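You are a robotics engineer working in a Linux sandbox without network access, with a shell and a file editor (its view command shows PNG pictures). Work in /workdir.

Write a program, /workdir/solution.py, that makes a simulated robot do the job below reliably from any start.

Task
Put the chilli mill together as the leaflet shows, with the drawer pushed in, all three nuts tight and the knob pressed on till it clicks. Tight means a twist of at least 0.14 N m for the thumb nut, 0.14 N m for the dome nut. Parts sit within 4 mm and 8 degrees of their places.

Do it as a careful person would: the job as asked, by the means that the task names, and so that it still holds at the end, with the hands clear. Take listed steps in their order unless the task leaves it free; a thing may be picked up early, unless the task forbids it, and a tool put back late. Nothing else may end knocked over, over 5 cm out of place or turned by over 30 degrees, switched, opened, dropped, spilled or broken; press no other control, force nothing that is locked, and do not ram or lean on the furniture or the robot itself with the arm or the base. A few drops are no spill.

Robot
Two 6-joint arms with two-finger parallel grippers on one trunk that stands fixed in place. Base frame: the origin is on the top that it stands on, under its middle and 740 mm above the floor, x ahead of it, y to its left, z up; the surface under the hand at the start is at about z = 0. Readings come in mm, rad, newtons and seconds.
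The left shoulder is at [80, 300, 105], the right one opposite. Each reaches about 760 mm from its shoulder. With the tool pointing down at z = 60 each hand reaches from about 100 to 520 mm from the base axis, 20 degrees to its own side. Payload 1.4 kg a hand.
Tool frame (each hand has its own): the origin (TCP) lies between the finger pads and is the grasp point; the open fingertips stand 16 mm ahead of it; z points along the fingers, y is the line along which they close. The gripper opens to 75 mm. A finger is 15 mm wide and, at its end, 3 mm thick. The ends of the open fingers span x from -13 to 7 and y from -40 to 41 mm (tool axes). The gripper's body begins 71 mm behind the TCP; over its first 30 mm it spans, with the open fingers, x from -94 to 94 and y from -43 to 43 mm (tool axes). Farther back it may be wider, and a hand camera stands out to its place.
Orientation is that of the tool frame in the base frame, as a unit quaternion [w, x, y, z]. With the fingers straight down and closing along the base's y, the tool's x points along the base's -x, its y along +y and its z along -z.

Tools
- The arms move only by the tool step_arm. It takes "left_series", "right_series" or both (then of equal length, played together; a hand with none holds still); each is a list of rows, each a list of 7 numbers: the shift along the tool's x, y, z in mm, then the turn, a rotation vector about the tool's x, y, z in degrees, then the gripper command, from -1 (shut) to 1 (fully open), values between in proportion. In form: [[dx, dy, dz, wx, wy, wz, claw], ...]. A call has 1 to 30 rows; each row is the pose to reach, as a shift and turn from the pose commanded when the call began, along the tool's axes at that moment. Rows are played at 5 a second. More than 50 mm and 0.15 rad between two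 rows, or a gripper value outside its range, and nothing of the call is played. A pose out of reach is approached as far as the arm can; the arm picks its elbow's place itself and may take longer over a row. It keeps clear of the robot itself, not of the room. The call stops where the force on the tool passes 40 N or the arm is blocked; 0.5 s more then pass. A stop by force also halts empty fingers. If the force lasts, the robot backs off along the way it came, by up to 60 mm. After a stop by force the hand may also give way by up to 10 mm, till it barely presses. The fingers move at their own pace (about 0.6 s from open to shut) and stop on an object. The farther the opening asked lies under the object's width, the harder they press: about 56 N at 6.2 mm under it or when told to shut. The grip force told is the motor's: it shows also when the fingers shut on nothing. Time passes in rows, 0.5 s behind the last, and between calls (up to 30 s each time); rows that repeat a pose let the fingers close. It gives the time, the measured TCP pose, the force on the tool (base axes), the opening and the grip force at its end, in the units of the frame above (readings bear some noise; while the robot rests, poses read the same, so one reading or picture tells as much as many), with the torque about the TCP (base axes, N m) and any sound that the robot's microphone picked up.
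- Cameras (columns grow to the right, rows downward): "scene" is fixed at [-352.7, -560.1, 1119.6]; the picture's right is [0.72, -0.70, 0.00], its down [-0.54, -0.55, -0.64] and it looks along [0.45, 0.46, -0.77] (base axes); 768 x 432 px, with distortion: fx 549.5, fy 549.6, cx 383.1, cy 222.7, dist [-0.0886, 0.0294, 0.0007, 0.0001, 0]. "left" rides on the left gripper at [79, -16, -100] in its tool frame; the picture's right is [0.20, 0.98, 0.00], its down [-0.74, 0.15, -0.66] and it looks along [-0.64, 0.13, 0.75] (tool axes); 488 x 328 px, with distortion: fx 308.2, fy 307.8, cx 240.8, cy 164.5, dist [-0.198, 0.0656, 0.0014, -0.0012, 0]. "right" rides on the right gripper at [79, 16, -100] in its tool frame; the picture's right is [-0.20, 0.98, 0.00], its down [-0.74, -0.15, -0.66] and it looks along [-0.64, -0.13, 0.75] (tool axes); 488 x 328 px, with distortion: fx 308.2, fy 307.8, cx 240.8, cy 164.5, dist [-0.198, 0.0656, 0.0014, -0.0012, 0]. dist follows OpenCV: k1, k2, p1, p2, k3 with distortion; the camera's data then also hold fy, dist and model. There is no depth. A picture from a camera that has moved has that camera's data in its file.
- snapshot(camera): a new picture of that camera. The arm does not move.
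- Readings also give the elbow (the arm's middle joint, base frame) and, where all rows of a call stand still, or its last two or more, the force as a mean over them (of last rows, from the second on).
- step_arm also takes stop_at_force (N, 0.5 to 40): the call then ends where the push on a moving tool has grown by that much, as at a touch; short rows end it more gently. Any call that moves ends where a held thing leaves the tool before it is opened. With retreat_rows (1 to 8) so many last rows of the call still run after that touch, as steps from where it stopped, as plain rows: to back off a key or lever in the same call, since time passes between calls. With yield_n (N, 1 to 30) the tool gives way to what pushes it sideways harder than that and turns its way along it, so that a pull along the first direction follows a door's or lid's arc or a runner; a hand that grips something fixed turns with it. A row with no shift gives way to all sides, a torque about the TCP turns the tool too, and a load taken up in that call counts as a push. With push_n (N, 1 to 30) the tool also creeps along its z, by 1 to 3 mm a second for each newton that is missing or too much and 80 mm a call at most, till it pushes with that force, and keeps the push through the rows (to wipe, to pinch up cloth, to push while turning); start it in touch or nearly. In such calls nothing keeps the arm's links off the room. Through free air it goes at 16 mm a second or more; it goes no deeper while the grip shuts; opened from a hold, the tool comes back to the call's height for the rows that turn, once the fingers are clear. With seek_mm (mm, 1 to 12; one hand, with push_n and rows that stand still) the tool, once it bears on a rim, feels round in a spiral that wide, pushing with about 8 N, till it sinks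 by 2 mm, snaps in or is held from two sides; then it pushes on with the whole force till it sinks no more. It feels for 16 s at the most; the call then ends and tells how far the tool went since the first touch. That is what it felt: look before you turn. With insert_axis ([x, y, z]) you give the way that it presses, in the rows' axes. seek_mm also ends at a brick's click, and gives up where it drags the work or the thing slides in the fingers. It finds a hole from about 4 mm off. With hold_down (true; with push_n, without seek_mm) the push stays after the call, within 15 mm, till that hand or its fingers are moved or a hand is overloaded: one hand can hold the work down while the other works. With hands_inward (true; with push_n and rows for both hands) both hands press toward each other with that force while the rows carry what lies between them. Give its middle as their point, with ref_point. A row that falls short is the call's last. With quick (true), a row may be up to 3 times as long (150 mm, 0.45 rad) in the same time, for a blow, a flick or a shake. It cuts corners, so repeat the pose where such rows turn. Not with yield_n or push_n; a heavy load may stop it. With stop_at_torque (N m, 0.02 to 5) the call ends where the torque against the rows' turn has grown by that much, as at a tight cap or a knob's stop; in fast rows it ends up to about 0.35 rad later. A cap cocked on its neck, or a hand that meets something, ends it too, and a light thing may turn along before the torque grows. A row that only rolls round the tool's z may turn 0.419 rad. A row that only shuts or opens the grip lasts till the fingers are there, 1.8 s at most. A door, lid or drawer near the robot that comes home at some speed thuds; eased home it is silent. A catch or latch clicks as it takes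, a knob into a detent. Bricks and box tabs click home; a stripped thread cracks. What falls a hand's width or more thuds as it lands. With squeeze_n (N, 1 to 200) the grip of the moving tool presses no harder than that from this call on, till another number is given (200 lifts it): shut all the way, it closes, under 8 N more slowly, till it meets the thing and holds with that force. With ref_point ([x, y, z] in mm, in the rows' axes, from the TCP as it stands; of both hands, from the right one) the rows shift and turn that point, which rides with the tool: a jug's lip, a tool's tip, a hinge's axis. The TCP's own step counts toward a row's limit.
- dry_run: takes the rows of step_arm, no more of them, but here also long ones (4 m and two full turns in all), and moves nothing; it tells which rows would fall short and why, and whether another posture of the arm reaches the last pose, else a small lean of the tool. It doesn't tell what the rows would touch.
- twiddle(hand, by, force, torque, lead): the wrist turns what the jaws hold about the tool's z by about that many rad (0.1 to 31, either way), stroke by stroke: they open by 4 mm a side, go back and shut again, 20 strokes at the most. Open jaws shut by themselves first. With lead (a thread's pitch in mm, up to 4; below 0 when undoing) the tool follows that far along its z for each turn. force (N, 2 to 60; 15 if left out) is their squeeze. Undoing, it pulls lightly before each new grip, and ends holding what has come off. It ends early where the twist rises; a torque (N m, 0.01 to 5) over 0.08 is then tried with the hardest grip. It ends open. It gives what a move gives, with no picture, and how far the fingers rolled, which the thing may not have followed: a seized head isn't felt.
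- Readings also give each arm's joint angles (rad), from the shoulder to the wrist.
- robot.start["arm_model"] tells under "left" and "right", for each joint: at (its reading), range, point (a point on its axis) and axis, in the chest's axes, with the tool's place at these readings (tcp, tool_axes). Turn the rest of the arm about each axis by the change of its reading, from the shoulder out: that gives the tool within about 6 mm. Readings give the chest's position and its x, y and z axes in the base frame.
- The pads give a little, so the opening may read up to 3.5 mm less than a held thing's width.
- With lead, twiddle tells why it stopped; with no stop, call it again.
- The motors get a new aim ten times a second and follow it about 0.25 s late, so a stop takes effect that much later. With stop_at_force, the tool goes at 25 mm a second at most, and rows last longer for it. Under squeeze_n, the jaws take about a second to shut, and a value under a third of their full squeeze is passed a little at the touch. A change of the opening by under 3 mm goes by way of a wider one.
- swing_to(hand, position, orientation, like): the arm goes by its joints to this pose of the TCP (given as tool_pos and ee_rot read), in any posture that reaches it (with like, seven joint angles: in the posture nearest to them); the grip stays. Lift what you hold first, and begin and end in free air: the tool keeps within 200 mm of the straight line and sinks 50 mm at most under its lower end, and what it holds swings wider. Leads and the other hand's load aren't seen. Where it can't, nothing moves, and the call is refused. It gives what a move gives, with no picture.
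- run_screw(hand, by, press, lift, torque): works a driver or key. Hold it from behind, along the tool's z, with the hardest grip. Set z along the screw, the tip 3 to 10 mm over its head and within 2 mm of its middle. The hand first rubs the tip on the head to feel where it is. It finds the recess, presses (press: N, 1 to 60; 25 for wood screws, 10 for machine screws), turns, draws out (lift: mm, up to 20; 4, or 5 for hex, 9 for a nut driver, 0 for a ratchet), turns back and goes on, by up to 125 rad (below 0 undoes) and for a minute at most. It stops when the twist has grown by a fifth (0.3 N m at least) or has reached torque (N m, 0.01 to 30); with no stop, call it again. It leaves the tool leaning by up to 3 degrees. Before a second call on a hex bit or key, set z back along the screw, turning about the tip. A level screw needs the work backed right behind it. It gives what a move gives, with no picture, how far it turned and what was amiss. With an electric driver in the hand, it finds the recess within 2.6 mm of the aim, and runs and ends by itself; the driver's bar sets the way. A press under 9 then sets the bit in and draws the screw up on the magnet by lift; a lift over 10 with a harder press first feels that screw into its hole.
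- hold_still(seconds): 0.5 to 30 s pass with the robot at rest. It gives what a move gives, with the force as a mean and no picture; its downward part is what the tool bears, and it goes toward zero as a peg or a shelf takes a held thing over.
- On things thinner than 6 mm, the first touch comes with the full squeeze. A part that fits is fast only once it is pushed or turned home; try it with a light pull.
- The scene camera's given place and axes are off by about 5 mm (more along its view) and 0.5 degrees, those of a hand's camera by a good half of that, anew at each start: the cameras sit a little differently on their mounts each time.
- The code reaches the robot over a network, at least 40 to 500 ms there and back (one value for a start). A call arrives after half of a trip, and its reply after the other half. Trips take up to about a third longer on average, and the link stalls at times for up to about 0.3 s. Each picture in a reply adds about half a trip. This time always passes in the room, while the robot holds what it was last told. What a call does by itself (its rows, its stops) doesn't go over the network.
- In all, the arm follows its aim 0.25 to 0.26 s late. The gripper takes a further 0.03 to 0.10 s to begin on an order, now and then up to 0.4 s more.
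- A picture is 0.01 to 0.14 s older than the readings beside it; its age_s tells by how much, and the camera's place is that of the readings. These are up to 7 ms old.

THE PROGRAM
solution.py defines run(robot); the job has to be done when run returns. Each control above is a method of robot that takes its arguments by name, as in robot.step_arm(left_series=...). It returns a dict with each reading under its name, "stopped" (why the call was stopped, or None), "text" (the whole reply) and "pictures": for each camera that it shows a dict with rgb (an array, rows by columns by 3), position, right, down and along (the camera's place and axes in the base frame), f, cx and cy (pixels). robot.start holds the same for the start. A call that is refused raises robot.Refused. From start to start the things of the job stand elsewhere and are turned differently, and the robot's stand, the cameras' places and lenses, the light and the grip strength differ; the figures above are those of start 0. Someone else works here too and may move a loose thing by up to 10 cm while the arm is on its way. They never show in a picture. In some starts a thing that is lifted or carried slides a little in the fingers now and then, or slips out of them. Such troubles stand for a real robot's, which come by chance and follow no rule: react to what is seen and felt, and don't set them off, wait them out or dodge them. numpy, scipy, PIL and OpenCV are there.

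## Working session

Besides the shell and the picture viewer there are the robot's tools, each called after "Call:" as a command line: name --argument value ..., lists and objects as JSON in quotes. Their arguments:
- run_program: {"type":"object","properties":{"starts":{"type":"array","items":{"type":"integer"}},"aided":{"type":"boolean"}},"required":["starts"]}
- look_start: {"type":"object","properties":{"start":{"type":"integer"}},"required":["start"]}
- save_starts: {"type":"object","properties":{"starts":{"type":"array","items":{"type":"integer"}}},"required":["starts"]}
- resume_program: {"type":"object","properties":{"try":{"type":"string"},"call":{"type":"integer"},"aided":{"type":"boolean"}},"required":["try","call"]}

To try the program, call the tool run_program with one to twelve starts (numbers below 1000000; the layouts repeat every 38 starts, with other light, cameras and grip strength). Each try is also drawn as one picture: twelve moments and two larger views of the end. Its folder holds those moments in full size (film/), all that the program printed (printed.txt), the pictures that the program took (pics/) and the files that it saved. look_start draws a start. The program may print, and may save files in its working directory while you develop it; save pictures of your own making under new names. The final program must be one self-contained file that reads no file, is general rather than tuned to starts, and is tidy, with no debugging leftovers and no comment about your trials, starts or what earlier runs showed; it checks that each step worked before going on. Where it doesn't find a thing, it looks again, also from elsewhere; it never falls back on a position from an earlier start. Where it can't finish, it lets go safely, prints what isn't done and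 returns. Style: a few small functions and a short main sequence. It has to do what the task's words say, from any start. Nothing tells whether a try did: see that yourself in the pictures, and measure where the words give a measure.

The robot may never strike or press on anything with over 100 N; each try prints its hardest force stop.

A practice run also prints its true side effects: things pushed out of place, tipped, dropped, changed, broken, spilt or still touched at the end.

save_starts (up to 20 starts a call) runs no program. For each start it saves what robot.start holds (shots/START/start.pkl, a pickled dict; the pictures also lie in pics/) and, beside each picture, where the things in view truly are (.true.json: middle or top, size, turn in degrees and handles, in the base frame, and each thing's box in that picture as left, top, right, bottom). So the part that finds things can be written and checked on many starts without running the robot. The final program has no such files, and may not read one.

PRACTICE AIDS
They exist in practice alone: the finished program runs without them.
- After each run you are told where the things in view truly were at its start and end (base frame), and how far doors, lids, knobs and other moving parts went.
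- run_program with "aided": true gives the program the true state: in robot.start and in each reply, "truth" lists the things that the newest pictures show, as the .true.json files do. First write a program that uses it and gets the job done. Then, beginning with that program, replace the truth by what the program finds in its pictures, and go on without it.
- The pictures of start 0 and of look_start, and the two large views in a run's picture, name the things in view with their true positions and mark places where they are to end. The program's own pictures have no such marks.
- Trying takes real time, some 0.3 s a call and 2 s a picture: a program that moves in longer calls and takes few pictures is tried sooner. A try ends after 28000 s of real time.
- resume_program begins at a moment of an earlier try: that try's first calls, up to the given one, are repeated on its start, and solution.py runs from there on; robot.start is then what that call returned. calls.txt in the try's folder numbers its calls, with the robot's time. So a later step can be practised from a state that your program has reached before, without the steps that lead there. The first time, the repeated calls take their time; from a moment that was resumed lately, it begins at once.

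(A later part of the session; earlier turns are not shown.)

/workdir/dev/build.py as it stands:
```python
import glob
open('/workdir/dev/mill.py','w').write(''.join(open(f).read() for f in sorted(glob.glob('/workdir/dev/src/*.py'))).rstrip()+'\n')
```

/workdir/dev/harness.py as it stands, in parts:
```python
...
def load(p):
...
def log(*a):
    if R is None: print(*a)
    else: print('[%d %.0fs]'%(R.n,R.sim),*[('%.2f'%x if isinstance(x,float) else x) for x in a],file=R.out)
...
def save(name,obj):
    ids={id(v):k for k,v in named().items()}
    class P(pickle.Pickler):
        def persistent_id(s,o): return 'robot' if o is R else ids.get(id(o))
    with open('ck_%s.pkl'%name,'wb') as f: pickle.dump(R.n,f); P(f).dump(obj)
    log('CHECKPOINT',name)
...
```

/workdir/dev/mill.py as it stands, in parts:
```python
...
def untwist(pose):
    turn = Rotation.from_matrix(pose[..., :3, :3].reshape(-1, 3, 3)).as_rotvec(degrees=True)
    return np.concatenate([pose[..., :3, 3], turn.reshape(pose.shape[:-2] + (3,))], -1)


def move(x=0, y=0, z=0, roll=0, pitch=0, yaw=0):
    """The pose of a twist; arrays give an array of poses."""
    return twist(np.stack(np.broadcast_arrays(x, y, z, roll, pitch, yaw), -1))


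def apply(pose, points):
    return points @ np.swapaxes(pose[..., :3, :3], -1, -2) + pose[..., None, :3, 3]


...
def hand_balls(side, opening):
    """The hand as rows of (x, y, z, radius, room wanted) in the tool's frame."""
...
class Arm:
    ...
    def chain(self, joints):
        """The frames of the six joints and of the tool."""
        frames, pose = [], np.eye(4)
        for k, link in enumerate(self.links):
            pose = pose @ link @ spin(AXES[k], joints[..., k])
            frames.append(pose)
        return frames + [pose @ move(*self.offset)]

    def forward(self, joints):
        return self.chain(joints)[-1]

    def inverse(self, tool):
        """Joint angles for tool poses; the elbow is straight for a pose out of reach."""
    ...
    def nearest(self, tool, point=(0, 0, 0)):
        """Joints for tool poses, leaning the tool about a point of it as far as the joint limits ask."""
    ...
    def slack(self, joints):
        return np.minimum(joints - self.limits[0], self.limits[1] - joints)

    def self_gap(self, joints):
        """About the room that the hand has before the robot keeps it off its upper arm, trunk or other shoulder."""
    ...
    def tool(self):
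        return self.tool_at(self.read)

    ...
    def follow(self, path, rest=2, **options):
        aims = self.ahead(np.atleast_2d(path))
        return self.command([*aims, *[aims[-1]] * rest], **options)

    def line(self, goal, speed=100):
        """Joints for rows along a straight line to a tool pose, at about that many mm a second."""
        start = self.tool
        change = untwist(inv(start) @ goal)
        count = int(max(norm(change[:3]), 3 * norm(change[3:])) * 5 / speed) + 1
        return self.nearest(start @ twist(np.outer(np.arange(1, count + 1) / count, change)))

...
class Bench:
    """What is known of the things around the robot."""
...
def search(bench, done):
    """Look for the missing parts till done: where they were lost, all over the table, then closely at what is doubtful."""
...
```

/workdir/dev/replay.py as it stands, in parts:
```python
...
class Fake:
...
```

```bash
cd /workdir/dev; head -c 300 free.txt; echo; awk '/STEP 7/{f=1} f' ../runs/020_start42/out.txt | grep -E 'STEP|TROUBLE|text|STOP|settle|approach' | grep -v 'every row' | cut -c1-250 | tail -n +22 | head -24; python cl.py 020_42:496:540 | cut -c1-150 | head -20; grep -h "text:" ../runs/0[12]*/out.txt | grep -o '(row [0-9]*: [^;]*' | sed -E 's/row [0-9]+: //' | sort | uniq -c | sort -rn | head
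```

```text
{'CASE':[55.4,80.8,72.3,79.5,18.7,29.3,22,60.3,54.8,79.4,76,64,90,7.5,2.9,97,98,66,73.5,14.3],'BOARD':[160,380,1.1,9.2],
'drawer':[25,65,28,36,61,24,5,53.7,6.7,8.7,51.7,42.8,4.6,32.5,33,41,22.5],'spindle':[14,5,6.5,22,6,99.2,5.4,99.8,4,109.5,3,121,122],'burr ring':[18,17.5,14.5],
'hopper':[29,58.3,2
[513 873s]   text: stops so far: 1 | stopped (left hand): the arm was blocked (hand on the robot's body); the commanded pose is now the measured one
[514 873s]   text: left hand out of reach, approached as far as the arm can: row 1 (row 1: the arm would meet the robot's body; short by 23.0 mm and 0.035 rad) | stops so far: 1
[514 873s] TROUBLE a place is out of reach for the left arm
[514 873s] STEP inspect
[514 873s] STEP 7 spacer ring
[515 873s]   text: left hand would fall short: row 1, 2, 3, 4 (row 1: the arm would meet the robot's body; short by 17.0 mm and 0.506 rad; another posture of the arm reaches the last pose)
[516 873s]   text: left hand would fall short: row 2, 3, 4, 5, 6 (row 2: the arm would meet the robot's body; short by 94.0 mm and 0.716 rad; another posture of the arm reaches the last pose)
[517 873s]   text: left hand would fall short: row 1, 2, 3, 4, 5 (row 1: the arm would meet the robot's body; short by 5.0 mm and 0.0 rad; another posture of the arm reaches the last pose)
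[518 873s]   text: left hand would fall short: row 1, 2, 3 (row 1: the arm would meet the robot's body; short by 10.0 mm and 0.017 rad; another posture of the arm reaches the last pose)
[519 877s]   text: stops so far: 1
[520 878s]   text: left hand out of reach, approached as far as the arm can: row 1 (row 1: the arm would meet the robot's body; short by 18.0 mm and 0.035 rad) | stops so far: 1
[520 878s] TROUBLE a place is out of reach for the left arm
[520 878s] STEP inspect
[520 878s] STEP 7 spacer ring
[521 878s]   text: left hand would fall short: row 1, 2, 3, 4, 5, 6, 7, 8 (row 1: the arm would meet the robot's body; short by 34.0 mm and 1.152 rad; no clear posture reaches the last pose from here)
[522 878s]   text: left hand would fall short: row 1, 2, 3, 4, 5, 6, 7, 8 (row 1: the arm would meet the robot's body; short by 30.0 mm and 1.012 rad; no clear posture reaches the last pose from here; it does with the tool turned by [0.14, 0.192, 0.0
[523 878s]   text: left hand would fall short: row 1, 2, 3, 4, 5, 6, 7, 8 (row 1: the arm would meet the robot's body; short by 33.0 mm and 1.117 rad; no clear posture reaches the last pose from here; it does with the tool turned by [0.401, 0.297, 0.
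[524 878s]   text: left hand would fall short: row 1, 2, 3, 4, 5, 6, 7, 8 (row 1: the arm would meet the robot's body; short by 29.0 mm and 0.977 rad; no clear posture reaches the last pose from here; it does with the tool turned by [0.105, 0.227, 0.
[525 878s]   text: left hand would fall short: row 1, 2, 3, 4, 5, 6, 7, 8 (row 1: the arm would meet the robot's body; short by 32.0 mm and 1.065 rad; no clear posture reaches the last pose from here; it does with the tool turned by [0.349, 0.367, 0.
[526 878s]   text: left hand would fall short: row 1, 2, 3, 4, 5, 7, 8 (row 1: the arm would meet the robot's body; short by 28.0 mm and 0.908 rad; no clear posture reaches the last pose from here; it does with the tool turned by [0.017, 0.244, 0.105
[527 878s]   text: left hand would fall short: row 1, 2, 3, 4, 5, 6, 7, 8 (row 1: the arm would meet the robot's body; short by 28.0 mm and 0.942 rad; no clear posture reaches the last pose from here; it does with the tool turned by [0.052, 0.227, 0.
[528 878s]   text: left hand would fall short: row 1, 2, 3, 4, 5, 6, 7, 8 (row 1: the arm would meet the robot's body; short by 32.0 mm and 1.012 rad; no clear posture reaches the last pose from here; it does with the tool turned by [0.262, 0.436, 0.
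[529 878s]   text: left hand would fall short: row 1, 2, 3, 4, 5, 8 (row 1: the arm would meet the robot's body; short by 28.0 mm and 0.838 rad; no clear posture reaches the last pose from here; it does with the tool turned by [-0.017, 0.244, 0.105] 
[530 878s]   text: left hand would fall short: row 1, 2, 3, 4, 5, 6, 7, 8 (row 1: the arm would meet the robot's body; short by 32.0 mm and 0.96 rad; no clear posture reaches the last pose from here; it does with the tool turned by [0.506, -0.087, -0
020_42
496 l 25 at [127.1 190.7  55.2] off [-2.1 -2.4  5.1] [  2 -13 -13  19  16 -13] F [0.5 0.4 1.8] w 45.7 slack 0.16 
498 l 5 at [119.9 210.5  19.8] off [-2.3 -7.1 11.5] [  0 -28 -36  53  25 -24] F [ 1.2 -2.3  5.4] w 45.6 slack 0.33 
506 l 2 at [119.9 211.3  20.2] off [-0.7 -9.1 10.2] [  0 -29 -39  45  24 -16] F [-0.2 -2.4  6.8] w 59.0 slack 0.32 
513 l 0 at [119.9 211.2  20.5] off [-0.  -0.1  0.3] [ 0 -1 -1  1  0  0] F [-0.6  0.3  1.7] w 59.4 slack 0.32 stopped (left hand): the arm was blocked
514 l 20 at [119.9 211.2  20.5] off [-19.2  -4.6 -39.3] [-525  329  -11  -60 -164  309] F [ 0.2 -0.6  0.9] w 59.4 slack 0.32 
519 l 0 at [119.9 211.2  20.5] off [0. 0. 0.] [0 0 0 0 0 0] F [0.1 0.  0.8] w 59.4 slack 0.32 
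520 l 24 at [119.9 211.2  20.6] off [-26.2 -17.8 -35.9] [-881  264  -44  -70 -271  445] F [ 0.8  0.8 -0.9] w 59.4 slack 0.32 
537 l 0 at [120.4 210.1  21.4] off [ 0.5 -1.1  0.8] [ 0 -4 -4  2  0  0] F [ 0.3 -1.6  0.5] w 59.4 slack 0.32 
538 l 28 at [120.4 210.2  21.4] off [ -24.8 -244.9 -234.9] [-2221   711   633  -286  -135   -33] F [-0.4 -0.5 -0.1] w 59.4 slack 0.32 
     92 (joint 4 at its end (1 is at the shoulder)
     91 (the arm would meet the robot's body
     17 (the arm would meet the other arm
     14 (joint 6 at its end (1 is at the shoulder)
      5 (joint 1 at its end (1 is at the shoulder)
      4 (joint 4, 6 at its end (1 is at the shoulder)
```

```bash
cd /workdir/dev; cat > guardmap.py <<'E'
import sys,os,re,pickle,time; sys.path.insert(0,'/workdir/dev')
from mill import *
def main(robot):
    start=int(os.getcwd().split('start')[-1].split('_')[0]); rng=np.random.default_rng(start)
    b=Bench(robot); a=b.arms[start%2]; o=a.twin
    for x in b.arms: x.follow(x.line(move(z=220-x.tool[2,3])@x.tool,150))
    mode=start//2%3
    if mode<2: q=o.nearest(move(*o.base,yaw=55*np.sign(o.base[1]))@move(170,0,250,pitch=160))
    else: q=o.nearest(move(315,-78*(1 if o.side=='right' else -1),240,yaw=(60 if o.side=='right' else -60))@move(pitch=140))
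    o.follow(q); a.follow(a.nearest(move(*a.base)@move(230,0,220,pitch=170)))
    out=[]; t0=time.time()
    def dry(path):
        rows=untwist(inv(a.forward(a.aim))@a.forward(path))
        try: t=robot.dry_run(**{a.side+'_series':np.c_[rows,np.zeros(len(rows))].tolist()})['text']
        except robot.Refused as e: return None,str(e)
        m=re.search(r'\(row (\d+): ([^;]*)',t)
        return (int(m.group(1))-1,m.group(2)) if m else (len(path),'')
    while time.time()-t0<330:
        k=rng.random()
        if mode==2: p=(rng.uniform(200,420),rng.uniform(-300,300),rng.uniform(20,300))
        elif k<.4: p=(a.base[0]+rng.uniform(-20,140),a.base[1]+rng.uniform(-140,140),rng.uniform(10,120))
        elif k<.7: p=(o.base[0]+rng.uniform(-20,140),o.base[1]+rng.uniform(-160,160),rng.uniform(10,120))
        else: p=(rng.uniform(0,200),rng.uniform(-200,200),rng.uniform(10,300))
        T=move(*p,yaw=rng.uniform(0,360))@move(pitch=180-rng.uniform(0,75))@move(yaw=rng.uniform(0,360))
        q=a.inverse(T)
        if a.slack(q).min()<.03: continue
        Tv=T.copy(); Tv[:3,3]+=(rng.uniform(40,160),0,rng.uniform(0,60)); v=a.inverse(Tv)
        if a.slack(v).min()<.03 or a.self_gap(v)<0: v=(q+a.aim)/2
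        path=np.r_[np.linspace(a.aim,v,13)[1:],np.linspace(v,q,19)[1:]]
        n,why=dry(path)
        if n is None: continue
        if n==30 or 'meet' not in why or n==0: out.append((path[:n],None,why)); continue
        pre=path[:n][::-1][::2][::-1]; fine=np.linspace(path[n-1],path[n],31-len(pre))[1:]
        m,why2=dry(np.r_[pre,fine])
        if m is None or m<len(pre) or m==30: out.append((path[:n],None,'odd '+why)); continue
        allp=np.r_[pre,fine]; out.append((path[:n],(allp[m-1]+allp[m])/2,why2))
    pickle.dump((a.side,o.aim,o.read,out),open('guard.pkl','wb')); print(len(out),sum(x[1] is not None for x in out))
E
cat > ../solution.py <<'E'
import sys; sys.path.insert(0,'/workdir/dev')
from guardmap import main
def run(robot): main(robot)
E
python build.py
```

```text
(no output)
```

Call:
run_program --starts '[0,1,2,3,4,5]'

```text
start 0: the program ran to its end; ended at 161 s after 406 calls; force stops 0; side effects: none; picture: runs/021_start0/film.png
truly, at the start (base frame, mm): mill drawer middle [288.0, 407.0, 28.0], turned 72.0 degrees; burr spindle middle [395.0, 155.0, 71.0], turned -90.0 degrees; burr ring middle [433.0, 8.0, 19.0], turned -172.0 degrees; mill hopper middle [467.0, -236.0, 39.0], turned -85.0 degrees; hopper lid middle [252.0, 163.0, 21.0], turned -11.0 degrees; spacer ring middle [467.0, 199.0, 16.0], turned 64.0 degrees; mill crank middle [299.0, -344.0, 23.0], turned -109.0 degrees; thumb nut middle [162.0, -82.0, 12.0], turned 90.0 degrees; crank knob middle [157.0, -141.0, 18.0], turned -127.0 degrees; brown drumette middle [270.0, -438.0, 18.0], turned -176.0 degrees; yellow drumette middle [270.0, -499.0, 19.0], turned -2.0 degrees; oblong dish middle [270.0, -500.0, 6.0], turned 180.0 degrees; leaflet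 middle [610.0, 92.0, 133.0], turned -90.0 degrees; mill case middle [310.0, 10.0, 59.0], turned -90.0 degrees; white prep board middle [335.0, 10.0, 5.0], turned -90.0 degrees; red drumette middle [270.0, -562.0, 18.0], turned 176.0 degrees
truly, at the end (base frame, mm): mill drawer middle [288.0, 407.0, 28.0], turned 72.0 degrees; burr spindle middle [395.0, 155.0, 71.0], turned -90.0 degrees; burr ring middle [433.0, 8.0, 19.0], turned -172.0 degrees; mill hopper middle [467.0, -236.0, 39.0], turned -85.0 degrees; hopper lid middle [252.0, 163.0, 21.0], turned -11.0 degrees; spacer ring middle [467.0, 199.0, 16.0], turned 64.0 degrees; mill crank middle [299.0, -344.0, 23.0], turned -109.0 degrees; yellow drumette middle [270.0, -499.0, 19.0], turned -2.0 degrees; brown drumette middle [270.0, -438.0, 18.0], turned -176.0 degrees; oblong dish middle [270.0, -500.0, 6.0], turned 180.0 degrees; red drumette middle [270.0, -562.0, 18.0], turned 176.0 degrees; mill case middle [310.0, 10.0, 59.0], turned -90.0 degrees; white prep board middle [335.0, 10.0, 5.0], turned -90.0 degrees; dip tub middle [310.0, -700.0, 17.0], turned -90.0 degrees; leaflet middle [610.0, 92.0, 133.0], turned -90.0 degrees
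256 125

start 1: the program ran to its end; ended at 153 s after 406 calls; force stops 0; side effects: none; picture: runs/021_start1/film.png
truly, at the start (base frame, mm): burr spindle middle [345.0, 155.0, 71.0], turned -90.0 degrees; burr ring middle [140.0, 146.0, 19.0], turned -64.0 degrees; mill hopper middle [101.0, -108.0, 35.0], turned -72.0 degrees; hopper lid middle [302.0, 239.0, 21.0], turned -77.0 degrees; spacer ring middle [69.0, 48.0, 6.0], turned -85.0 degrees; mill crank middle [364.0, -329.0, 23.0], turned -61.0 degrees; thumb nut middle [392.0, 59.0, 18.0], turned 173.0 degrees; thumb nut middle [302.0, -379.0, 11.0], turned 130.0 degrees; dome nut middle [415.0, -129.0, 20.0], turned 8.0 degrees; crank knob middle [398.0, -78.0, 28.0], turned -127.0 degrees; oblong dish middle [220.0, -500.0, 6.0], turned 180.0 degrees; yellow drumette middle [220.0, -499.0, 19.0], turned -2.0 degrees; mill case middle [260.0, 10.0, 59.0], turned -90.0 degrees; leaflet middle [564.0, 10.0, 133.0], turned -91.0 degrees; white prep board middle [285.0, 10.0, 5.0], turned -90.0 degrees; red drumette middle [220.0, -562.0, 18.0], turned 176.0 degrees
truly, at the end (base frame, mm): mill drawer middle [216.0, 373.0, 31.0], turned -84.0 degrees; burr spindle middle [345.0, 155.0, 71.0], turned -90.0 degrees; burr ring middle [140.0, 146.0, 19.0], turned -64.0 degrees; mill hopper middle [101.0, -108.0, 35.0], turned -72.0 degrees; hopper lid middle [302.0, 239.0, 21.0], turned -77.0 degrees; spacer ring middle [69.0, 48.0, 6.0], turned -85.0 degrees; mill crank middle [364.0, -329.0, 23.0], turned -61.0 degrees; thumb nut middle [392.0, 59.0, 18.0], turned 173.0 degrees; thumb nut middle [302.0, -379.0, 11.0], turned 130.0 degrees; dome nut middle [415.0,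 -129.0, 20.0], turned 8.0 degrees; crank knob middle [398.0, -78.0, 28.0], turned -127.0 degrees; brown drumette middle [220.0, -438.0, 18.0], turned -176.0 degrees; yellow drumette middle [220.0, -499.0, 19.0], turned -2.0 degrees; oblong dish middle [220.0, -500.0, 6.0], turned 180.0 degrees; mill case middle [260.0, 10.0, 59.0], turned -90.0 degrees; white prep board middle [285.0, 10.0, 5.0], turned -90.0 degrees
250 138

start 2: the program ran to its end; ended at 39 s after 611 calls; force stops 0; side effects: none; picture: runs/021_start2/film.png
truly, at the start (base frame, mm): mill drawer middle [251.0, 361.0, 31.0], turned 146.0 degrees; burr spindle middle [395.0, 155.0, 71.0], turned -90.0 degrees; burr ring middle [476.0, -4.0, 19.0], turned -162.0 degrees; mill hopper middle [402.0, -289.0, 39.0], turned -103.0 degrees; hopper lid middle [433.0, 277.0, 21.0], turned -7.0 degrees; spacer ring middle [170.0, 251.0, 14.0], turned -100.0 degrees; mill crank middle [294.0, -123.0, 23.0], turned 18.0 degrees; thumb nut middle [203.0, 56.0, 18.0], turned -167.0 degrees; thumb nut middle [491.0, -154.0, 18.0], turned 8.0 degrees; dome nut middle [208.0, -303.0, 20.0], turned -158.0 degrees; crank knob middle [297.0, -207.0, 28.0], turned 51.0 degrees; brown drumette middle [270.0, -438.0, 18.0], turned -176.0 degrees; yellow drumette middle [270.0, -499.0, 19.0], turned -2.0 degrees; oblong dish middle [270.0, -500.0, 6.0], turned 180.0 degrees; mill case middle [310.0, 10.0, 59.0], turned -90.0 degrees; white prep board middle [335.0, 10.0, 5.0], turned -90.0 degrees
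truly, at the end (base frame, mm): mill drawer middle [251.0, 361.0, 31.0], turned 146.0 degrees; burr spindle middle [395.0, 155.0, 71.0], turned -90.0 degrees; burr ring middle [476.0, -4.0, 19.0], turned -162.0 degrees; mill hopper middle [402.0, -289.0, 39.0], turned -103.0 degrees; hopper lid middle [433.0, 277.0, 21.0], turned -7.0 degrees; spacer ring middle [170.0, 251.0, 14.0], turned -100.0 degrees; mill crank middle [294.0, -123.0, 23.0], turned 18.0 degrees; thumb nut middle [203.0, 56.0, 18.0], turned -167.0 degrees; thumb nut middle [491.0, -154.0, 18.0], turned 8.0 degrees; dome nut middle [208.0, -303.0, 20.0], turned -158.0 degrees; crank knob middle [297.0, -207.0, 28.0], turned 51.0 degrees; brown drumette middle [270.0, -438.0, 18.0], turned -176.0 degrees; yellow drumette middle [270.0, -499.0, 19.0], turned -2.0 degrees; oblong dish middle [270.0, -500.0, 6.0], turned 180.0 degrees; red drumette middle [270.0, -562.0, 18.0], turned 176.0 degrees; mill case middle [310.0, 10.0, 59.0], turned -90.0 degrees
382 201

start 3: the program ran to its end; ended at 50 s after 582 calls; force stops 0; side effects: none; picture: runs/021_start3/film.png
truly, at the start (base frame, mm): mill drawer middle [356.0, 293.0, 31.0], turned -19.0 degrees; burr spindle middle [395.0, 155.0, 71.0], turned -90.0 degrees; burr ring middle [426.0, 21.0, 19.0], turned 124.0 degrees; mill hopper middle [413.0, -183.0, 39.0], turned -13.0 degrees; hopper lid middle [136.0, 112.0, 11.0], turned 91.0 degrees; spacer ring middle [445.0, 148.0, 16.0], turned 170.0 degrees; mill crank middle [240.0, -268.0, 23.0], turned -57.0 degrees; thumb nut middle [188.0, 11.0, 18.0], turned 27.0 degrees; thumb nut middle [438.0, -76.0, 18.0], turned 5.0 degrees; dome nut middle [142.0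, -85.0, 10.0], turned 4.0 degrees; crank knob middle [402.0, -328.0, 28.0], turned -103.0 degrees; yellow drumette middle [270.0, -499.0, 19.0], turned -2.0 degrees; oblong dish middle [270.0, -500.0, 6.0], turned 180.0 degrees; mill case middle [310.0, 10.0, 59.0], turned -90.0 degrees; white prep board middle [335.0, 10.0, 5.0], turned -90.0 degrees; red drumette middle [270.0, -562.0, 18.0], turned 176.0 degrees
truly, at the end (base frame, mm): mill drawer middle [356.0, 293.0, 31.0], turned -19.0 degrees; burr spindle middle [395.0, 155.0, 71.0], turned -90.0 degrees; burr ring middle [426.0, 21.0, 19.0], turned 124.0 degrees; mill hopper middle [413.0, -183.0, 39.0], turned -13.0 degrees; hopper lid middle [136.0, 112.0, 11.0], turned 91.0 degrees; spacer ring middle [445.0, 148.0, 16.0], turned 170.0 degrees; mill crank middle [240.0, -268.0, 23.0], turned -57.0 degrees; thumb nut middle [188.0, 11.0, 18.0], turned 27.0 degrees; thumb nut middle [438.0, -76.0, 18.0], turned 5.0 degrees; dome nut middle [142.0, -85.0, 10.0], turned 4.0 degrees; crank knob middle [402.0, -328.0, 28.0], turned -103.0 degrees; brown drumette middle [270.0, -438.0, 18.0], turned -176.0 degrees; yellow drumette middle [270.0, -499.0, 19.0], turned -2.0 degrees; oblong dish middle [270.0, -500.0, 6.0], turned 180.0 degrees; red drumette middle [270.0, -562.0, 18.0], turned 176.0 degrees; mill case middle [310.0, 10.0, 59.0], turned -90.0 degrees
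365 187

start 4: the program ran to its end; ended at 87 s after 621 calls; force stops 0; side effects: none; picture: runs/021_start4/film.png
truly, at the start (base frame, mm): mill drawer middle [210.0, 434.0, 31.0], turned 62.0 degrees; burr spindle middle [395.0, 255.0, 71.0], turned -90.0 degrees; burr ring middle [125.0, 119.0, 9.0], turned 165.0 degrees; mill hopper middle [415.0, -95.0, 39.0], turned -56.0 degrees; hopper lid middle [450.0, 184.0, 21.0], turned -116.0 degrees; spacer ring middle [128.0, 227.0, 6.0], turned 56.0 degrees; mill crank middle [137.0, -180.0, 13.0], turned 114.0 degrees; thumb nut middle [269.0, -40.0, 18.0], turned 104.0 degrees; thumb nut middle [195.0, 94.0, 18.0], turned -23.0 degrees; dome nut middle [125.0, -10.0, 10.0], turned -137.0 degrees; crank knob middle [209.0, -214.0, 28.0], turned -61.0 degrees; brown drumette middle [270.0, -338.0, 18.0], turned -176.0 degrees; mill case middle [310.0, 110.0, 59.0], turned -90.0 degrees; oblong dish middle [270.0, -400.0, 6.0], turned 180.0 degrees; white prep board middle [335.0, 110.0, 5.0], turned -90.0 degrees; red drumette middle [270.0, -462.0, 18.0], turned 176.0 degrees
truly, at the end (base frame, mm): mill drawer middle [210.0, 434.0, 31.0], turned 62.0 degrees; burr spindle middle [395.0, 255.0, 71.0], turned -90.0 degrees; burr ring middle [125.0, 119.0, 9.0], turned 165.0 degrees; mill hopper middle [415.0, -95.0, 39.0], turned -56.0 degrees; hopper lid middle [450.0, 184.0, 21.0], turned -116.0 degrees; spacer ring middle [128.0, 227.0, 6.0], turned 56.0 degrees; mill crank middle [137.0, -180.0, 13.0], turned 114.0 degrees; thumb nut middle [269.0, -40.0, 18.0], turned 104.0 degrees; thumb nut middle [195.0, 94.0, 18.0], turned -23.0 degrees; dome nut middle [125.0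, -10.0, 10.0], turned -137.0 degrees; crank knob middle [209.0, -214.0, 28.0], turned -61.0 degrees; mill case middle [310.0, 110.0, 59.0], turned -90.0 degrees; white prep board middle [335.0, 110.0, 5.0], turned -90.0 degrees; leaflet middle [615.0, 110.0, 133.0], turned -90.0 degrees; yellow drumette middle [270.0, -399.0, 19.0], turned -2.0 degrees; oblong dish middle [270.0, -400.0, 6.0], turned 180.0 degrees
471 139

start 5: the program ran to its end; ended at 51 s after 694 calls; force stops 0; side effects: none; picture: runs/021_start5/film.png
truly, at the start (base frame, mm): mill drawer middle [420.0, 200.0, 31.0], turned 0.0 degrees; burr spindle middle [395.0, 105.0, 71.0], turned -90.0 degrees; burr ring middle [149.0, -70.0, 9.0], turned 70.0 degrees; mill hopper middle [424.0, -325.0, 39.0], turned 36.0 degrees; hopper lid middle [434.0, -98.0, 21.0], turned 69.0 degrees; spacer ring middle [169.0, 152.0, 13.0], turned -47.0 degrees; mill crank middle [130.0, 11.0, 13.0], turned -143.0 degrees; thumb nut middle [260.0, -282.0, 18.0], turned -60.0 degrees; dome nut middle [150.0, -222.0, 10.0], turned -125.0 degrees; crank knob middle [163.0, -147.0, 18.0], turned 65.0 degrees; brown drumette middle [270.0, -488.0, 18.0], turned -176.0 degrees; mill case middle [310.0, -40.0, 59.0], turned -90.0 degrees; white prep board middle [335.0, -40.0, 5.0], turned -90.0 degrees; yellow drumette middle [270.0, -549.0, 19.0], turned -2.0 degrees; oblong dish middle [270.0, -550.0, 6.0], turned 180.0 degrees; leaflet middle [615.0, -40.0, 133.0], turned -90.0 degrees
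truly, at the end (base frame, mm): mill drawer middle [420.0, 200.0, 31.0], turned 0.0 degrees; burr spindle middle [395.0, 105.0, 71.0], turned -90.0 degrees; burr ring middle [149.0, -70.0, 9.0], turned 70.0 degrees; mill hopper middle [424.0, -325.0, 39.0], turned 36.0 degrees; hopper lid middle [434.0, -98.0, 21.0], turned 69.0 degrees; spacer ring middle [169.0, 152.0, 13.0], turned -47.0 degrees; mill crank middle [130.0, 11.0, 13.0], turned -143.0 degrees; thumb nut middle [260.0, -282.0, 18.0], turned -60.0 degrees; thumb nut middle [299.0, -430.0, 10.0], turned 30.0 degrees; dome nut middle [150.0, -222.0, 10.0], turned -125.0 degrees; crank knob middle [163.0, -147.0, 18.0], turned 65.0 degrees; mill case middle [310.0, -40.0, 59.0], turned -90.0 degrees; white prep board middle [335.0, -40.0, 5.0], turned -90.0 degrees; brown drumette middle [270.0, -488.0, 18.0], turned -176.0 degrees; yellow drumette middle [270.0, -549.0, 19.0], turned -2.0 degrees; oblong dish middle [270.0, -550.0, 6.0], turned 180.0 degrees
533 142
```

```bash
cd /workdir/dev; cat > gfit.py <<'E'
import sys; sys.path.insert(0,'/workdir/dev')
from replay import *
import pickle,collections
from cl import calls
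np.set_printoptions(precision=1,linewidth=160)
st=pickle.load(open('/workdir/runs/020_start40/log.pkl','rb'))[2]; b=Bench(Fake(st))
def pts(a,q):
    f=a.chain(q); return np.stack([f[1][...,:3,3],f[2][...,:3,3],f[3][...,:3,3],f[4][...,:3,3],f[6][...,:3,3]],-2),f[6]
D=[]
for s in range(6):
    side,oa,orr,out=pickle.load(open('/workdir/runs/021_start%d/guard.pkl'%s,'rb')); a=b.arms[side=='right']
    B=np.array([x[1] for x in out if x[1] is not None]); W=np.array([x[2] for x in out if x[1] is not None]); OK=np.concatenate([x[0] for x in out])
    D.append((a,oa,orr,B,W,OK))
def seg(p0,p1,q0,q1,n=25):
    t=np.linspace(0,1,n)[:,None]; P=p0[...,None,:]+t*(p1-p0)[...,None,:]; d=(q1-q0)[...,None,:]; q0=q0[...,None,:]
    u=np.clip(((P-q0)*d).sum(-1)/np.maximum((d*d).sum(-1),1e-9),0,1); return norm(P-q0-u[...,None]*d,axis=-1).min(-1)
if __name__=='__main__':
  print(b.arms[0].lengths,b.arms[0].offset,b.arms[0].shoulder,b.arms[0].base)
  for a,oa,orr,B,W,OK in D: print(a.side,collections.Counter(W),len(OK),np.percentile(a.self_gap(B),[0,10,25,50,75,90,100]),np.percentile(a.self_gap(OK),[0,.1,1]))
E
python gfit.py
```

```text
[264.1 252.2  74. ] [ 44.    0.  166.3] (np.float64(20.000999975001257), np.float64(105.0)) [ 59.9 299.9   0. ]
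left Counter({np.str_("the arm would meet the robot's body"): 108, np.str_('the arm would meet the other arm'): 17}) 6522 [-78.6 -43.5 -32.7 -22.7 -10.1   8.7  32.2] [-95.1 -69.9 -36.6]
right Counter({np.str_("the arm would meet the robot's body"): 122, np.str_('the arm would meet the other arm'): 16}) 6264 [-102.4  -52.1  -38.3  -25.1  -11.3    6.4   34.4] [-99.9 -78.  -45.7]
left Counter({np.str_("the arm would meet the robot's body"): 178, np.str_('the arm would meet the other arm'): 23}) 9649 [-95.8 -43.9 -30.5 -19.8  -3.2  10.9  45.6] [-110.   -68.   -37.6]
right Counter({np.str_("the arm would meet the robot's body"): 164, np.str_('the arm would meet the other arm'): 23}) 9171 [-109.8  -41.   -29.3  -18.3   -5.1    9.5   30.8] [-112.2  -86.   -38.6]
left Counter({np.str_('the arm would meet the other arm'): 137, np.str_("the arm would meet the robot's body"): 2}) 12175 [-10.5 118.4 130.4 144.5 169.6 181.  192. ] [-49.9 -11.2  27.3]
right Counter({np.str_('the arm would meet the other arm'): 137, np.str_("the arm would meet the robot's body"): 5}) 13964 [-37.8 117.2 129.8 146.2 163.6 178.3 191.4] [-50.8 -26.1   9.6]
```

```bash
cd /workdir/dev; cat > /tmp/t.py <<'E'
import sys; sys.path.insert(0,'/workdir/dev')
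from gfit import *
from PIL import Image,ImageDraw
im=Image.new('RGB',(1400,1000),'white'); d=ImageDraw.Draw(im)
for a,oa,orr,B,W,OK in D[:4]:
    P,T=pts(a,B); m=np.array([1,1 if a.side=='left' else -1,1])
    for p,t,w in zip(P*m,T,W):
        c='red' if 'other' in w else 'blue'
        f=lambda v:(700-v[1]*1.3,480-v[0]*1.3); g=lambda v:(700-v[1]*1.3,990-v[2]*1.1)
        h=(t@move(z=-70))[:3,3]*m
        for k in (f,g):
            d.line([k(p[3]),k(h)],fill=(170,200,170)); d.line([k(h),k(p[4])],fill=c); x,y=k(p[4]); d.ellipse([x-2,y-2,x+2,y+2],fill='black')
for y in (0,300,-300):
    x0,y0=700-y*1.3,480-(60 if y else 0)*1.3; d.ellipse([x0-65,y0-65,x0+65,y0+65],outline='orange')
im.save('/tmp/a.png')
E
python /tmp/t.py
```

```text
(no output)
```

View /tmp/a.png

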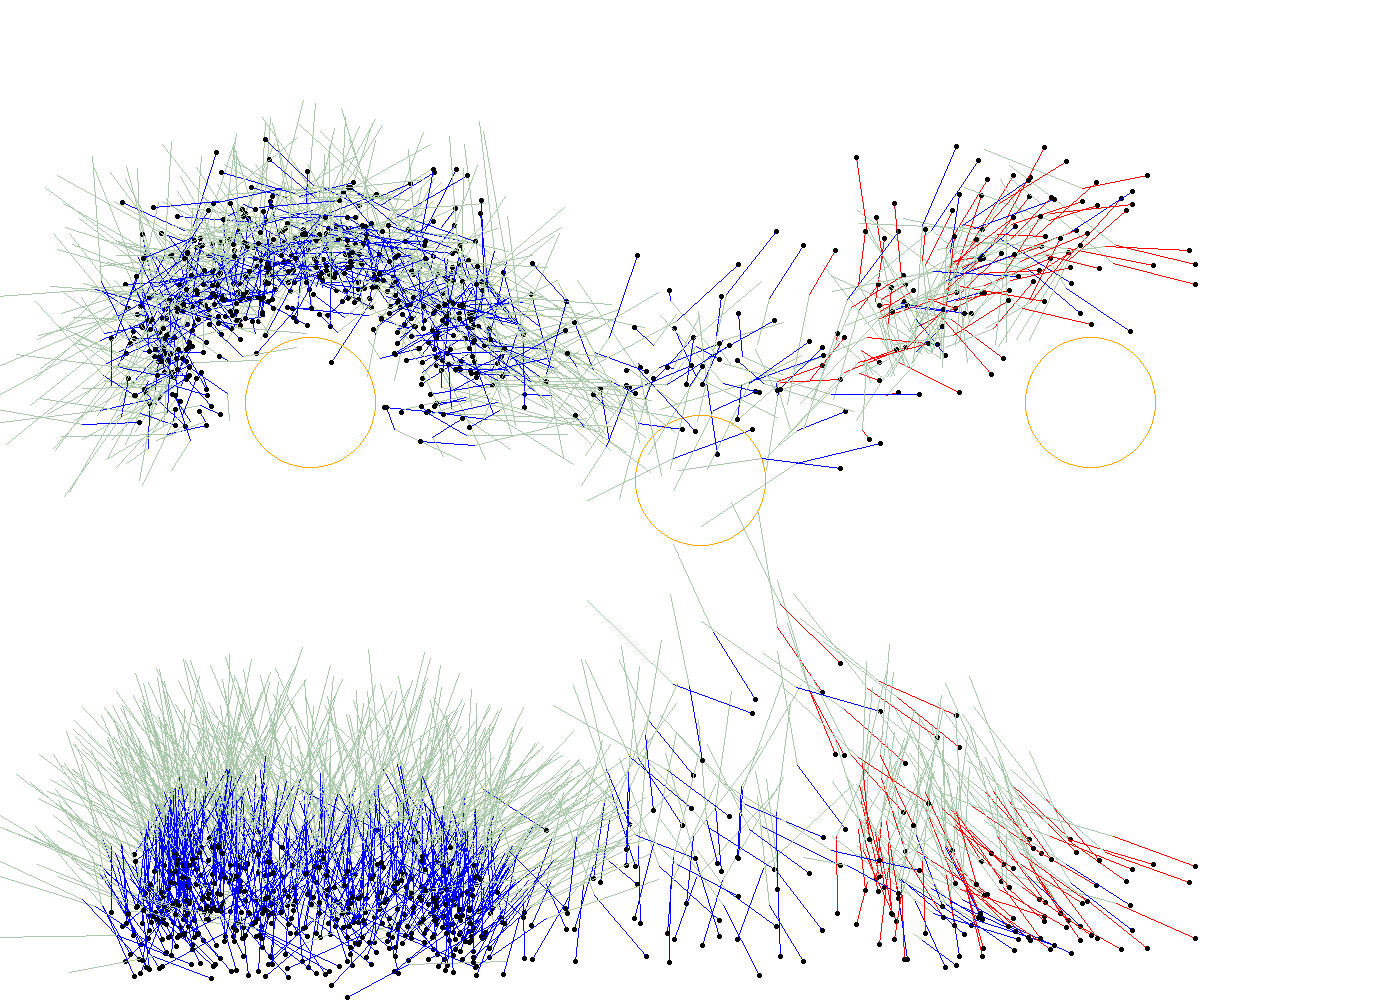

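```bash
cd /workdir/dev; cat > /tmp/t.py <<'E'
import sys; sys.path.insert(0,'/workdir/dev')
from gfit import *
from scipy.optimize import least_squares
# own-base cluster
Q=[];S=[]
for a,oa,orr,B,W,OK in D[:4]:
    P,T=pts(a,B); own=(norm(P[:,4,:2]-a.base[:2],axis=1)<200)&(abs(P[:,4,1])>150)
    hb=hand_balls(a.side,75); f=a.chain(B[own]); H_=apply(f[6],hb[:,:3])
    dbase=norm(H_[...,:2]-a.base[:2],axis=-1); dbase=np.hypot(dbase,np.maximum(H_[...,2]-70,0))-hb[:,3]
    L=apply(inv(f[1]),H_); dup=np.hypot(L[...,0]-L[...,0].clip(0,264),np.hypot(L[...,1],L[...,2]))-hb[:,3]
    for i in range(own.sum()): S.append((dbase[i].min(),dup[i].min(),*hb[dbase[i].argmin(),:3],*hb[dup[i].argmin(),:3],*L[i,dup[i].argmin()],H_[i,dbase[i].argmin(),2]))
S=np.array(S); print(len(S)); m=np.minimum(S[:,0],S[:,1]); print(np.percentile(m,[0,5,25,50,75,95,100]))
for r in S[np.argsort(m)][::10]: print(r.round().astype(int))
E
python /tmp/t.py
```

```text
489
[ 18.5  22.3  35.   46.2  51.7  82.3 101.9]
[ 104   19   85  -16 -107   85  -16 -107   94    9  -44  196]
[  70   21    5  -39   13   85   16 -107  107   26  -39   84]
[ 103   22    5   39    8   85   16 -107   99   -1  -48   78]
[ 105   22    5   39   13   85  -16 -107  105   -6  -48  112]
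[ 105   23    5  -39   13   85   16 -107   85   12  -48   40]
[  97   24   85  -16 -107   85  -16 -107   68    6  -49  187]
[  96   24   85   16 -107   85   16 -107   70   12  -49  190]
[  96   27   85   16 -107   85   16 -107   64    9  -52  185]
[  91   29   85   16 -107   85   16 -107   54  -12  -54  167]
[  69   31    5   39   13   85   16 -107  122  -25  -51   91]
[  58   33   85  -16 -107   85  -16 -107    0  -51  -29  120]
[  93   33   85  -16 -107   85  -16 -107   57   35  -48  179]
[  69   35   85  -16 -107   85  -16 -107   18  -33  -51  122]
[  42   36   85   16 -107   85   16 -107  -15   54  -27   81]
[  72   37   85  -16 -107   85  -16 -107   20   48  -41  142]
[  65   39   85  -16 -107   85  -16 -107    5   21  -62  103]
[  72   40    4   40   -5   85   16 -107   61  -56  -35   77]
[ 112   41    5   39   13   85   16 -107   81  -16  -66   41]
[ 104   43    5   39   13   85  -16 -107  120   -8  -68   50]
[ 73  44  -8 -43 -24  -5 -50 -54   2  26 -50  96]
[ 83  45 -55 -50 -54 -55 -50 -54 -13  -6 -55 139]
[ 75  45 -22 -40  -5 -22 -50 -54  -5  13 -56  79]
[ 65  45   5  39  13   5  39   8 -14  38 -25  98]
[ 82  46   1  43 -24  -5  50 -54  10 -21 -54 132]
[ 67  46   5 -39  13   5 -40   2 -23 -16 -40  89]
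[ 72  46 -38  50 -54 -38  50 -54 -24 -28 -45 105]
[ 78  47   5 -39  13   5 -39   8 -20  15 -42 114]
[ 73  47   5 -39  13  -2 -46 -38  -7  -1 -55  77]
[ 63  47   2  39  13   0  39   8 -21 -20 -40  84]
[ 85  47  -2  46 -38  -5  50 -54  -2  17 -57 138]
[ 74  48   5 -39   8  -2 -46 -38 -10   8 -55  80]
[ 78  48   5 -39  13   5 -39  13 -18  15 -44 111]
[ 62  48   5  39  13   4  40  -5 -24   7 -45  75]
[ 50  49   5  39  13  -5  50 -54 -15  20 -56  31]
[ 72  49  -5 -50 -54  -5 -50 -54 -20  29 -51  98]
[ 50  63   5  39  13  -5  50 -54 -36  -3 -66   9]
[ 72  51 -38 -50 -54 -44 -30 -86 -63   9 -32  57]
[ 69  52 -38  50 -54 -38  50 -54 -49 -13 -41  82]
[ 84  53 -34  46 -38 -38  50 -54 -18  -7 -63 105]
[ 85  56 -22 -50 -54 -22 -50 -54 -22  19 -62 113]
[ 67  59   5  39  13   4  40  -5 -27   0 -55  64]
[ 94  61 -78  30 -86 -78  30 -86 -20 -18 -77 133]
[ 81  63 -55 -50 -54 -55 -50 -54 -42 -19 -60  85]
[ 75  67 -45  46 -38 -55  50 -54  -1 -17 -77  61]
[101  71  -2 -46 -38  -5 -50 -54 -15   4 -82 109]
[ 77  76   5  39  13  -2  40   2 -29  -5 -73  52]
[  93   80    5   39   13   85   16 -107   74  -70  -79   63]
[114  86 -22  40  -5 -55  50 -54  22   7 -98  89]
[  97   93   -6   39   13   -5   50  -54   13  -25 -103   30]
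```

```bash
cd /workdir/dev; cat > /tmp/t.py <<'E'
import sys; sys.path.insert(0,'/workdir/dev')
from gfit import *
from scipy.optimize import least_squares
def rbox(p,c,h,r=0):
    d=abs(p-c)-h+r; return norm(np.maximum(d,0),axis=-1)+np.minimum(d.max(-1),0)-r
def prep(a,q,op):
    hb=hand_balls(a.side,op); f=a.chain(q); H_=apply(f[6],hb[:,:3]); m=np.array([1,1 if a.side=='left' else -1,1])
    return (H_-a.base)*m,apply(inv(f[0]),H_),apply(inv(f[1]),H_),np.broadcast_to(hb[:,3],H_.shape[:2]),np.broadcast_to(hb[:,0]>50,H_.shape[:2])
rng=np.random.default_rng(0)
for op in (75,37.5):
  Bs=[];Os=[]
  for a,oa,orr,B,W,OK in D[:4]:
    own=lambda q:(lambda P:(norm(P[:,4,:2]-a.base[:2],axis=1)<190)&(abs(P[:,4,1])>160))(pts(a,q)[0])
    Bs.append(prep(a,B[own(B)],op)); o=OK[own(OK)]; Os.append(prep(a,o[rng.choice(len(o),300)],op))
  Bs=[np.concatenate(x) for x in zip(*Bs)]; Os=[np.concatenate(x) for x in zip(*Os)]
  def parts(x,X):
    W0,L0,L1,R,C=X; R=R+C*x[-1]
    return np.stack([(rbox(W0,np.array([x[0],0,0]),x[1:4])-R).min(1),(rbox(W0,np.array([x[4],0,0]),x[5:8])-R).min(1),
      (rbox(L0,np.array([x[8],x[9],x[10]]),x[11:14],x[14])-R).min(1),(rbox(L1,np.array([132,x[15],x[16]]),np.array([132,x[17],x[18]]),x[19])-R).min(1)],1)
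  x0=np.array([0,50,115,35, 0,55,55,80, 15,0,100,55,55,55,30, 0,0,40,40,20, 0.])
  res=lambda x:np.r_[parts(x,Bs).min(1),np.minimum(parts(x,Os).min(1),0),(x-x0)*.05]
  r=least_squares(res,x0,loss='soft_l1',f_scale=2,max_nfev=40); p=parts(r.x,Bs); print(op,r.x,np.bincount(p.argmin(1)),np.percentile(p.min(1),[0,2,10,25,50,75,90,98,100]))
E
time python /tmp/t.py
```

```text
75 [ 37.2  -1.1 126.7  67.   57.1  -8.8  60.9 157.4  43.2   2.5 101.6  84.3 101.7  12.6 108.7  -0.1   3.1  27.6  36.9 -29.4 -12.1] [123  98 141 119] [-33.3  -8.6  -3.9  -1.6   0.1   2.4   6.6  15.7  27.9]
37.5 [ 51.1  -2.6 128.2  75.5  76.1 -11.7  43.7  70.3  17.8  -3.5 118.6  57.4  13.5  19.5 -42.2   5.8   3.3  40.4  36.7  21.9 -11.8] [142   3 231 105] [-27.8 -11.   -5.2  -2.3   0.3   2.7   6.1  12.7  36.6]
real	1m24.938s
user	1m30.093s
sys	0m0.112s
```

```bash
cd /workdir/dev; cat > gfit2.py <<'E'
import sys; sys.path.insert(0,'/workdir/dev')
from gfit import *
from scipy.optimize import least_squares
def segseg(p,d1,q,d2):
    r=p-q; a=(d1*d1).sum(-1)+1e-6; e=(d2*d2).sum(-1)+1e-6; f=(d2*r).sum(-1); c=(d1*r).sum(-1); b=(d1*d2).sum(-1)
    s=np.clip((b*f-c*e)/(a*e-b*b+1e-6),0,1); t=np.clip((b*s+f)/e,0,1); s=np.clip((b*t-c)/a,0,1)
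    return norm(r+s[...,None]*d1-t[...,None]*d2,axis=-1)
M=np.diag([1,-1,1,1.]); sg=np.array([-1,1,1,1,-1,-1])
A=b.arms[0]
def left(a,q): return q if a.side=='left' else q*sg
def caps(F,C):  # F (n,4,4), C (k,7)
    p=apply(F,C[:,:3]); return p,apply(F,C[:,3:6])-p,C[:,6]
def gaps(X,Y): return segseg(X[0][:,:,None],X[1][:,:,None],Y[0][:,None],Y[1][:,None])-X[2][:,None]-Y[2]
def hand(x):
    f=x[:7]; g=f*(1,-1,1,1,-1,1,1); f2=x[7:14]; g2=f2*(1,-1,1,1,-1,1,1)
    return np.array([f,g,f2,g2,[x[14],x[15],x[16],x[14],-x[15],x[16],x[17]],[-44,0,x[18],-44,0,-166,x[19]],[*x[20:23],*x[23:26],x[26]]])
h0=[0,39,12,-2,46,-50,10, -10,40,0,-55,50,-54,12, -44,30,-80,35, -100,38, 85,-16,-107,60,-16,-108,16]
if __name__=='__main__':
  rng=np.random.default_rng(0); Bq=[];Oq=[]
  for a,oa,orr,B,W,OK in D[:4]:
    own=lambda q:(lambda P:(norm(P[:,4,:2]-a.base[:2],axis=1)<190)&(abs(P[:,4,1])>160))(pts(a,q)[0])
    Bq.append(left(a,B[own(B)])); o=OK[own(OK)]; Oq.append(left(a,o[rng.choice(len(o),200)]))
  Bq=np.concatenate(Bq); Oq=np.concatenate(Oq); f=A.chain(np.r_[Bq,Oq]); nb=len(Bq); base=np.broadcast_to(move(*A.base),f[0].shape)
  def parts(x):
    Hh=caps(f[6],hand(x[:27])); y=x[27:]
    return np.concatenate([gaps(Hh,caps(base,np.array([[y[0],y[1],y[2],y[0],-y[1],y[2],y[3]],[0,0,0,0,0,y[4],y[5]]]))),gaps(Hh,caps(f[0],np.array([y[6:13]]))),gaps(Hh,caps(f[1],np.array([[y[13],0,y[14],y[15],0,y[16],y[17]]])))],2)
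  x0=np.array(h0+[0,80,10,50, 60,50, 20,20,105,20,-20,105,45, 0,0,264,0,40.])
  x=x0
  for T in (6,3,1):
    def res(x):
        g=parts(x).reshape(len(f[0]),-1); m=g.min(1); g=m-T*np.log(np.exp(-(g-m[:,None])/T).sum(1)); return np.r_[g[:nb],np.minimum(g[nb:],0),(x-x0)*.1]
    x=least_squares(res,x,loss='soft_l1',f_scale=2,max_nfev=25).x; p=parts(x)[:nb]; g=p.reshape(nb,-1)
    print(T,np.percentile(g.min(1),[0,2,10,25,50,75,90,98,100]))
  print(hand(x[:27])); print(x[27:]); print(np.bincount(g.argmin(1),minlength=28).reshape(7,4)); np.save('/tmp/gx.npy',x)
E
time OPENBLAS_NUM_THREADS=1 python gfit2.py
```

```text
6 [-7.6 -4.  -1.3  1.   3.1  5.3  7.5 14.4 39.6]
3 [-7.4 -4.8 -2.5 -0.5  1.   2.5  4.3 13.4 38.8]
1 [-7.9 -5.7 -2.9 -1.2  0.1  1.6  3.5 12.8 39.2]
[[  -5.3   38.4    8.7    5.6   56.5  -70.2    1.6]
 [  -5.3  -38.4    8.7    5.6  -56.5  -70.2    1.6]
 [   2.    34.5    2.1  -87.6   52.3  -67.7    5.3]
 [   2.   -34.5    2.1  -87.6  -52.3  -67.7    5.3]
 [ -29.6   40.8  -73.5  -29.6  -40.8  -73.5   21.6]
 [ -44.     0.  -100.   -44.     0.  -166.    25.2]
 [  78.4  -15.4 -112.1   73.8  -27.4 -116.4   15.2]]
[ 17.2  86.7  43.   27.1  60.   39.3  12.4   6.8  70.7  28.9  -3.8 105.3  41.    5.7 -24.  262.2  14.6  30.4]
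[[ 29   0  15  23]
 [ 27   0   9  29]
 [ 36   1  40  17]
 [ 42   1  22  12]
 [  8   0  10  29]
 [  0   0   1   0]
 [  2   0   8 120]]
real	0m29.008s
user	0m28.872s
sys	0m0.088s
```

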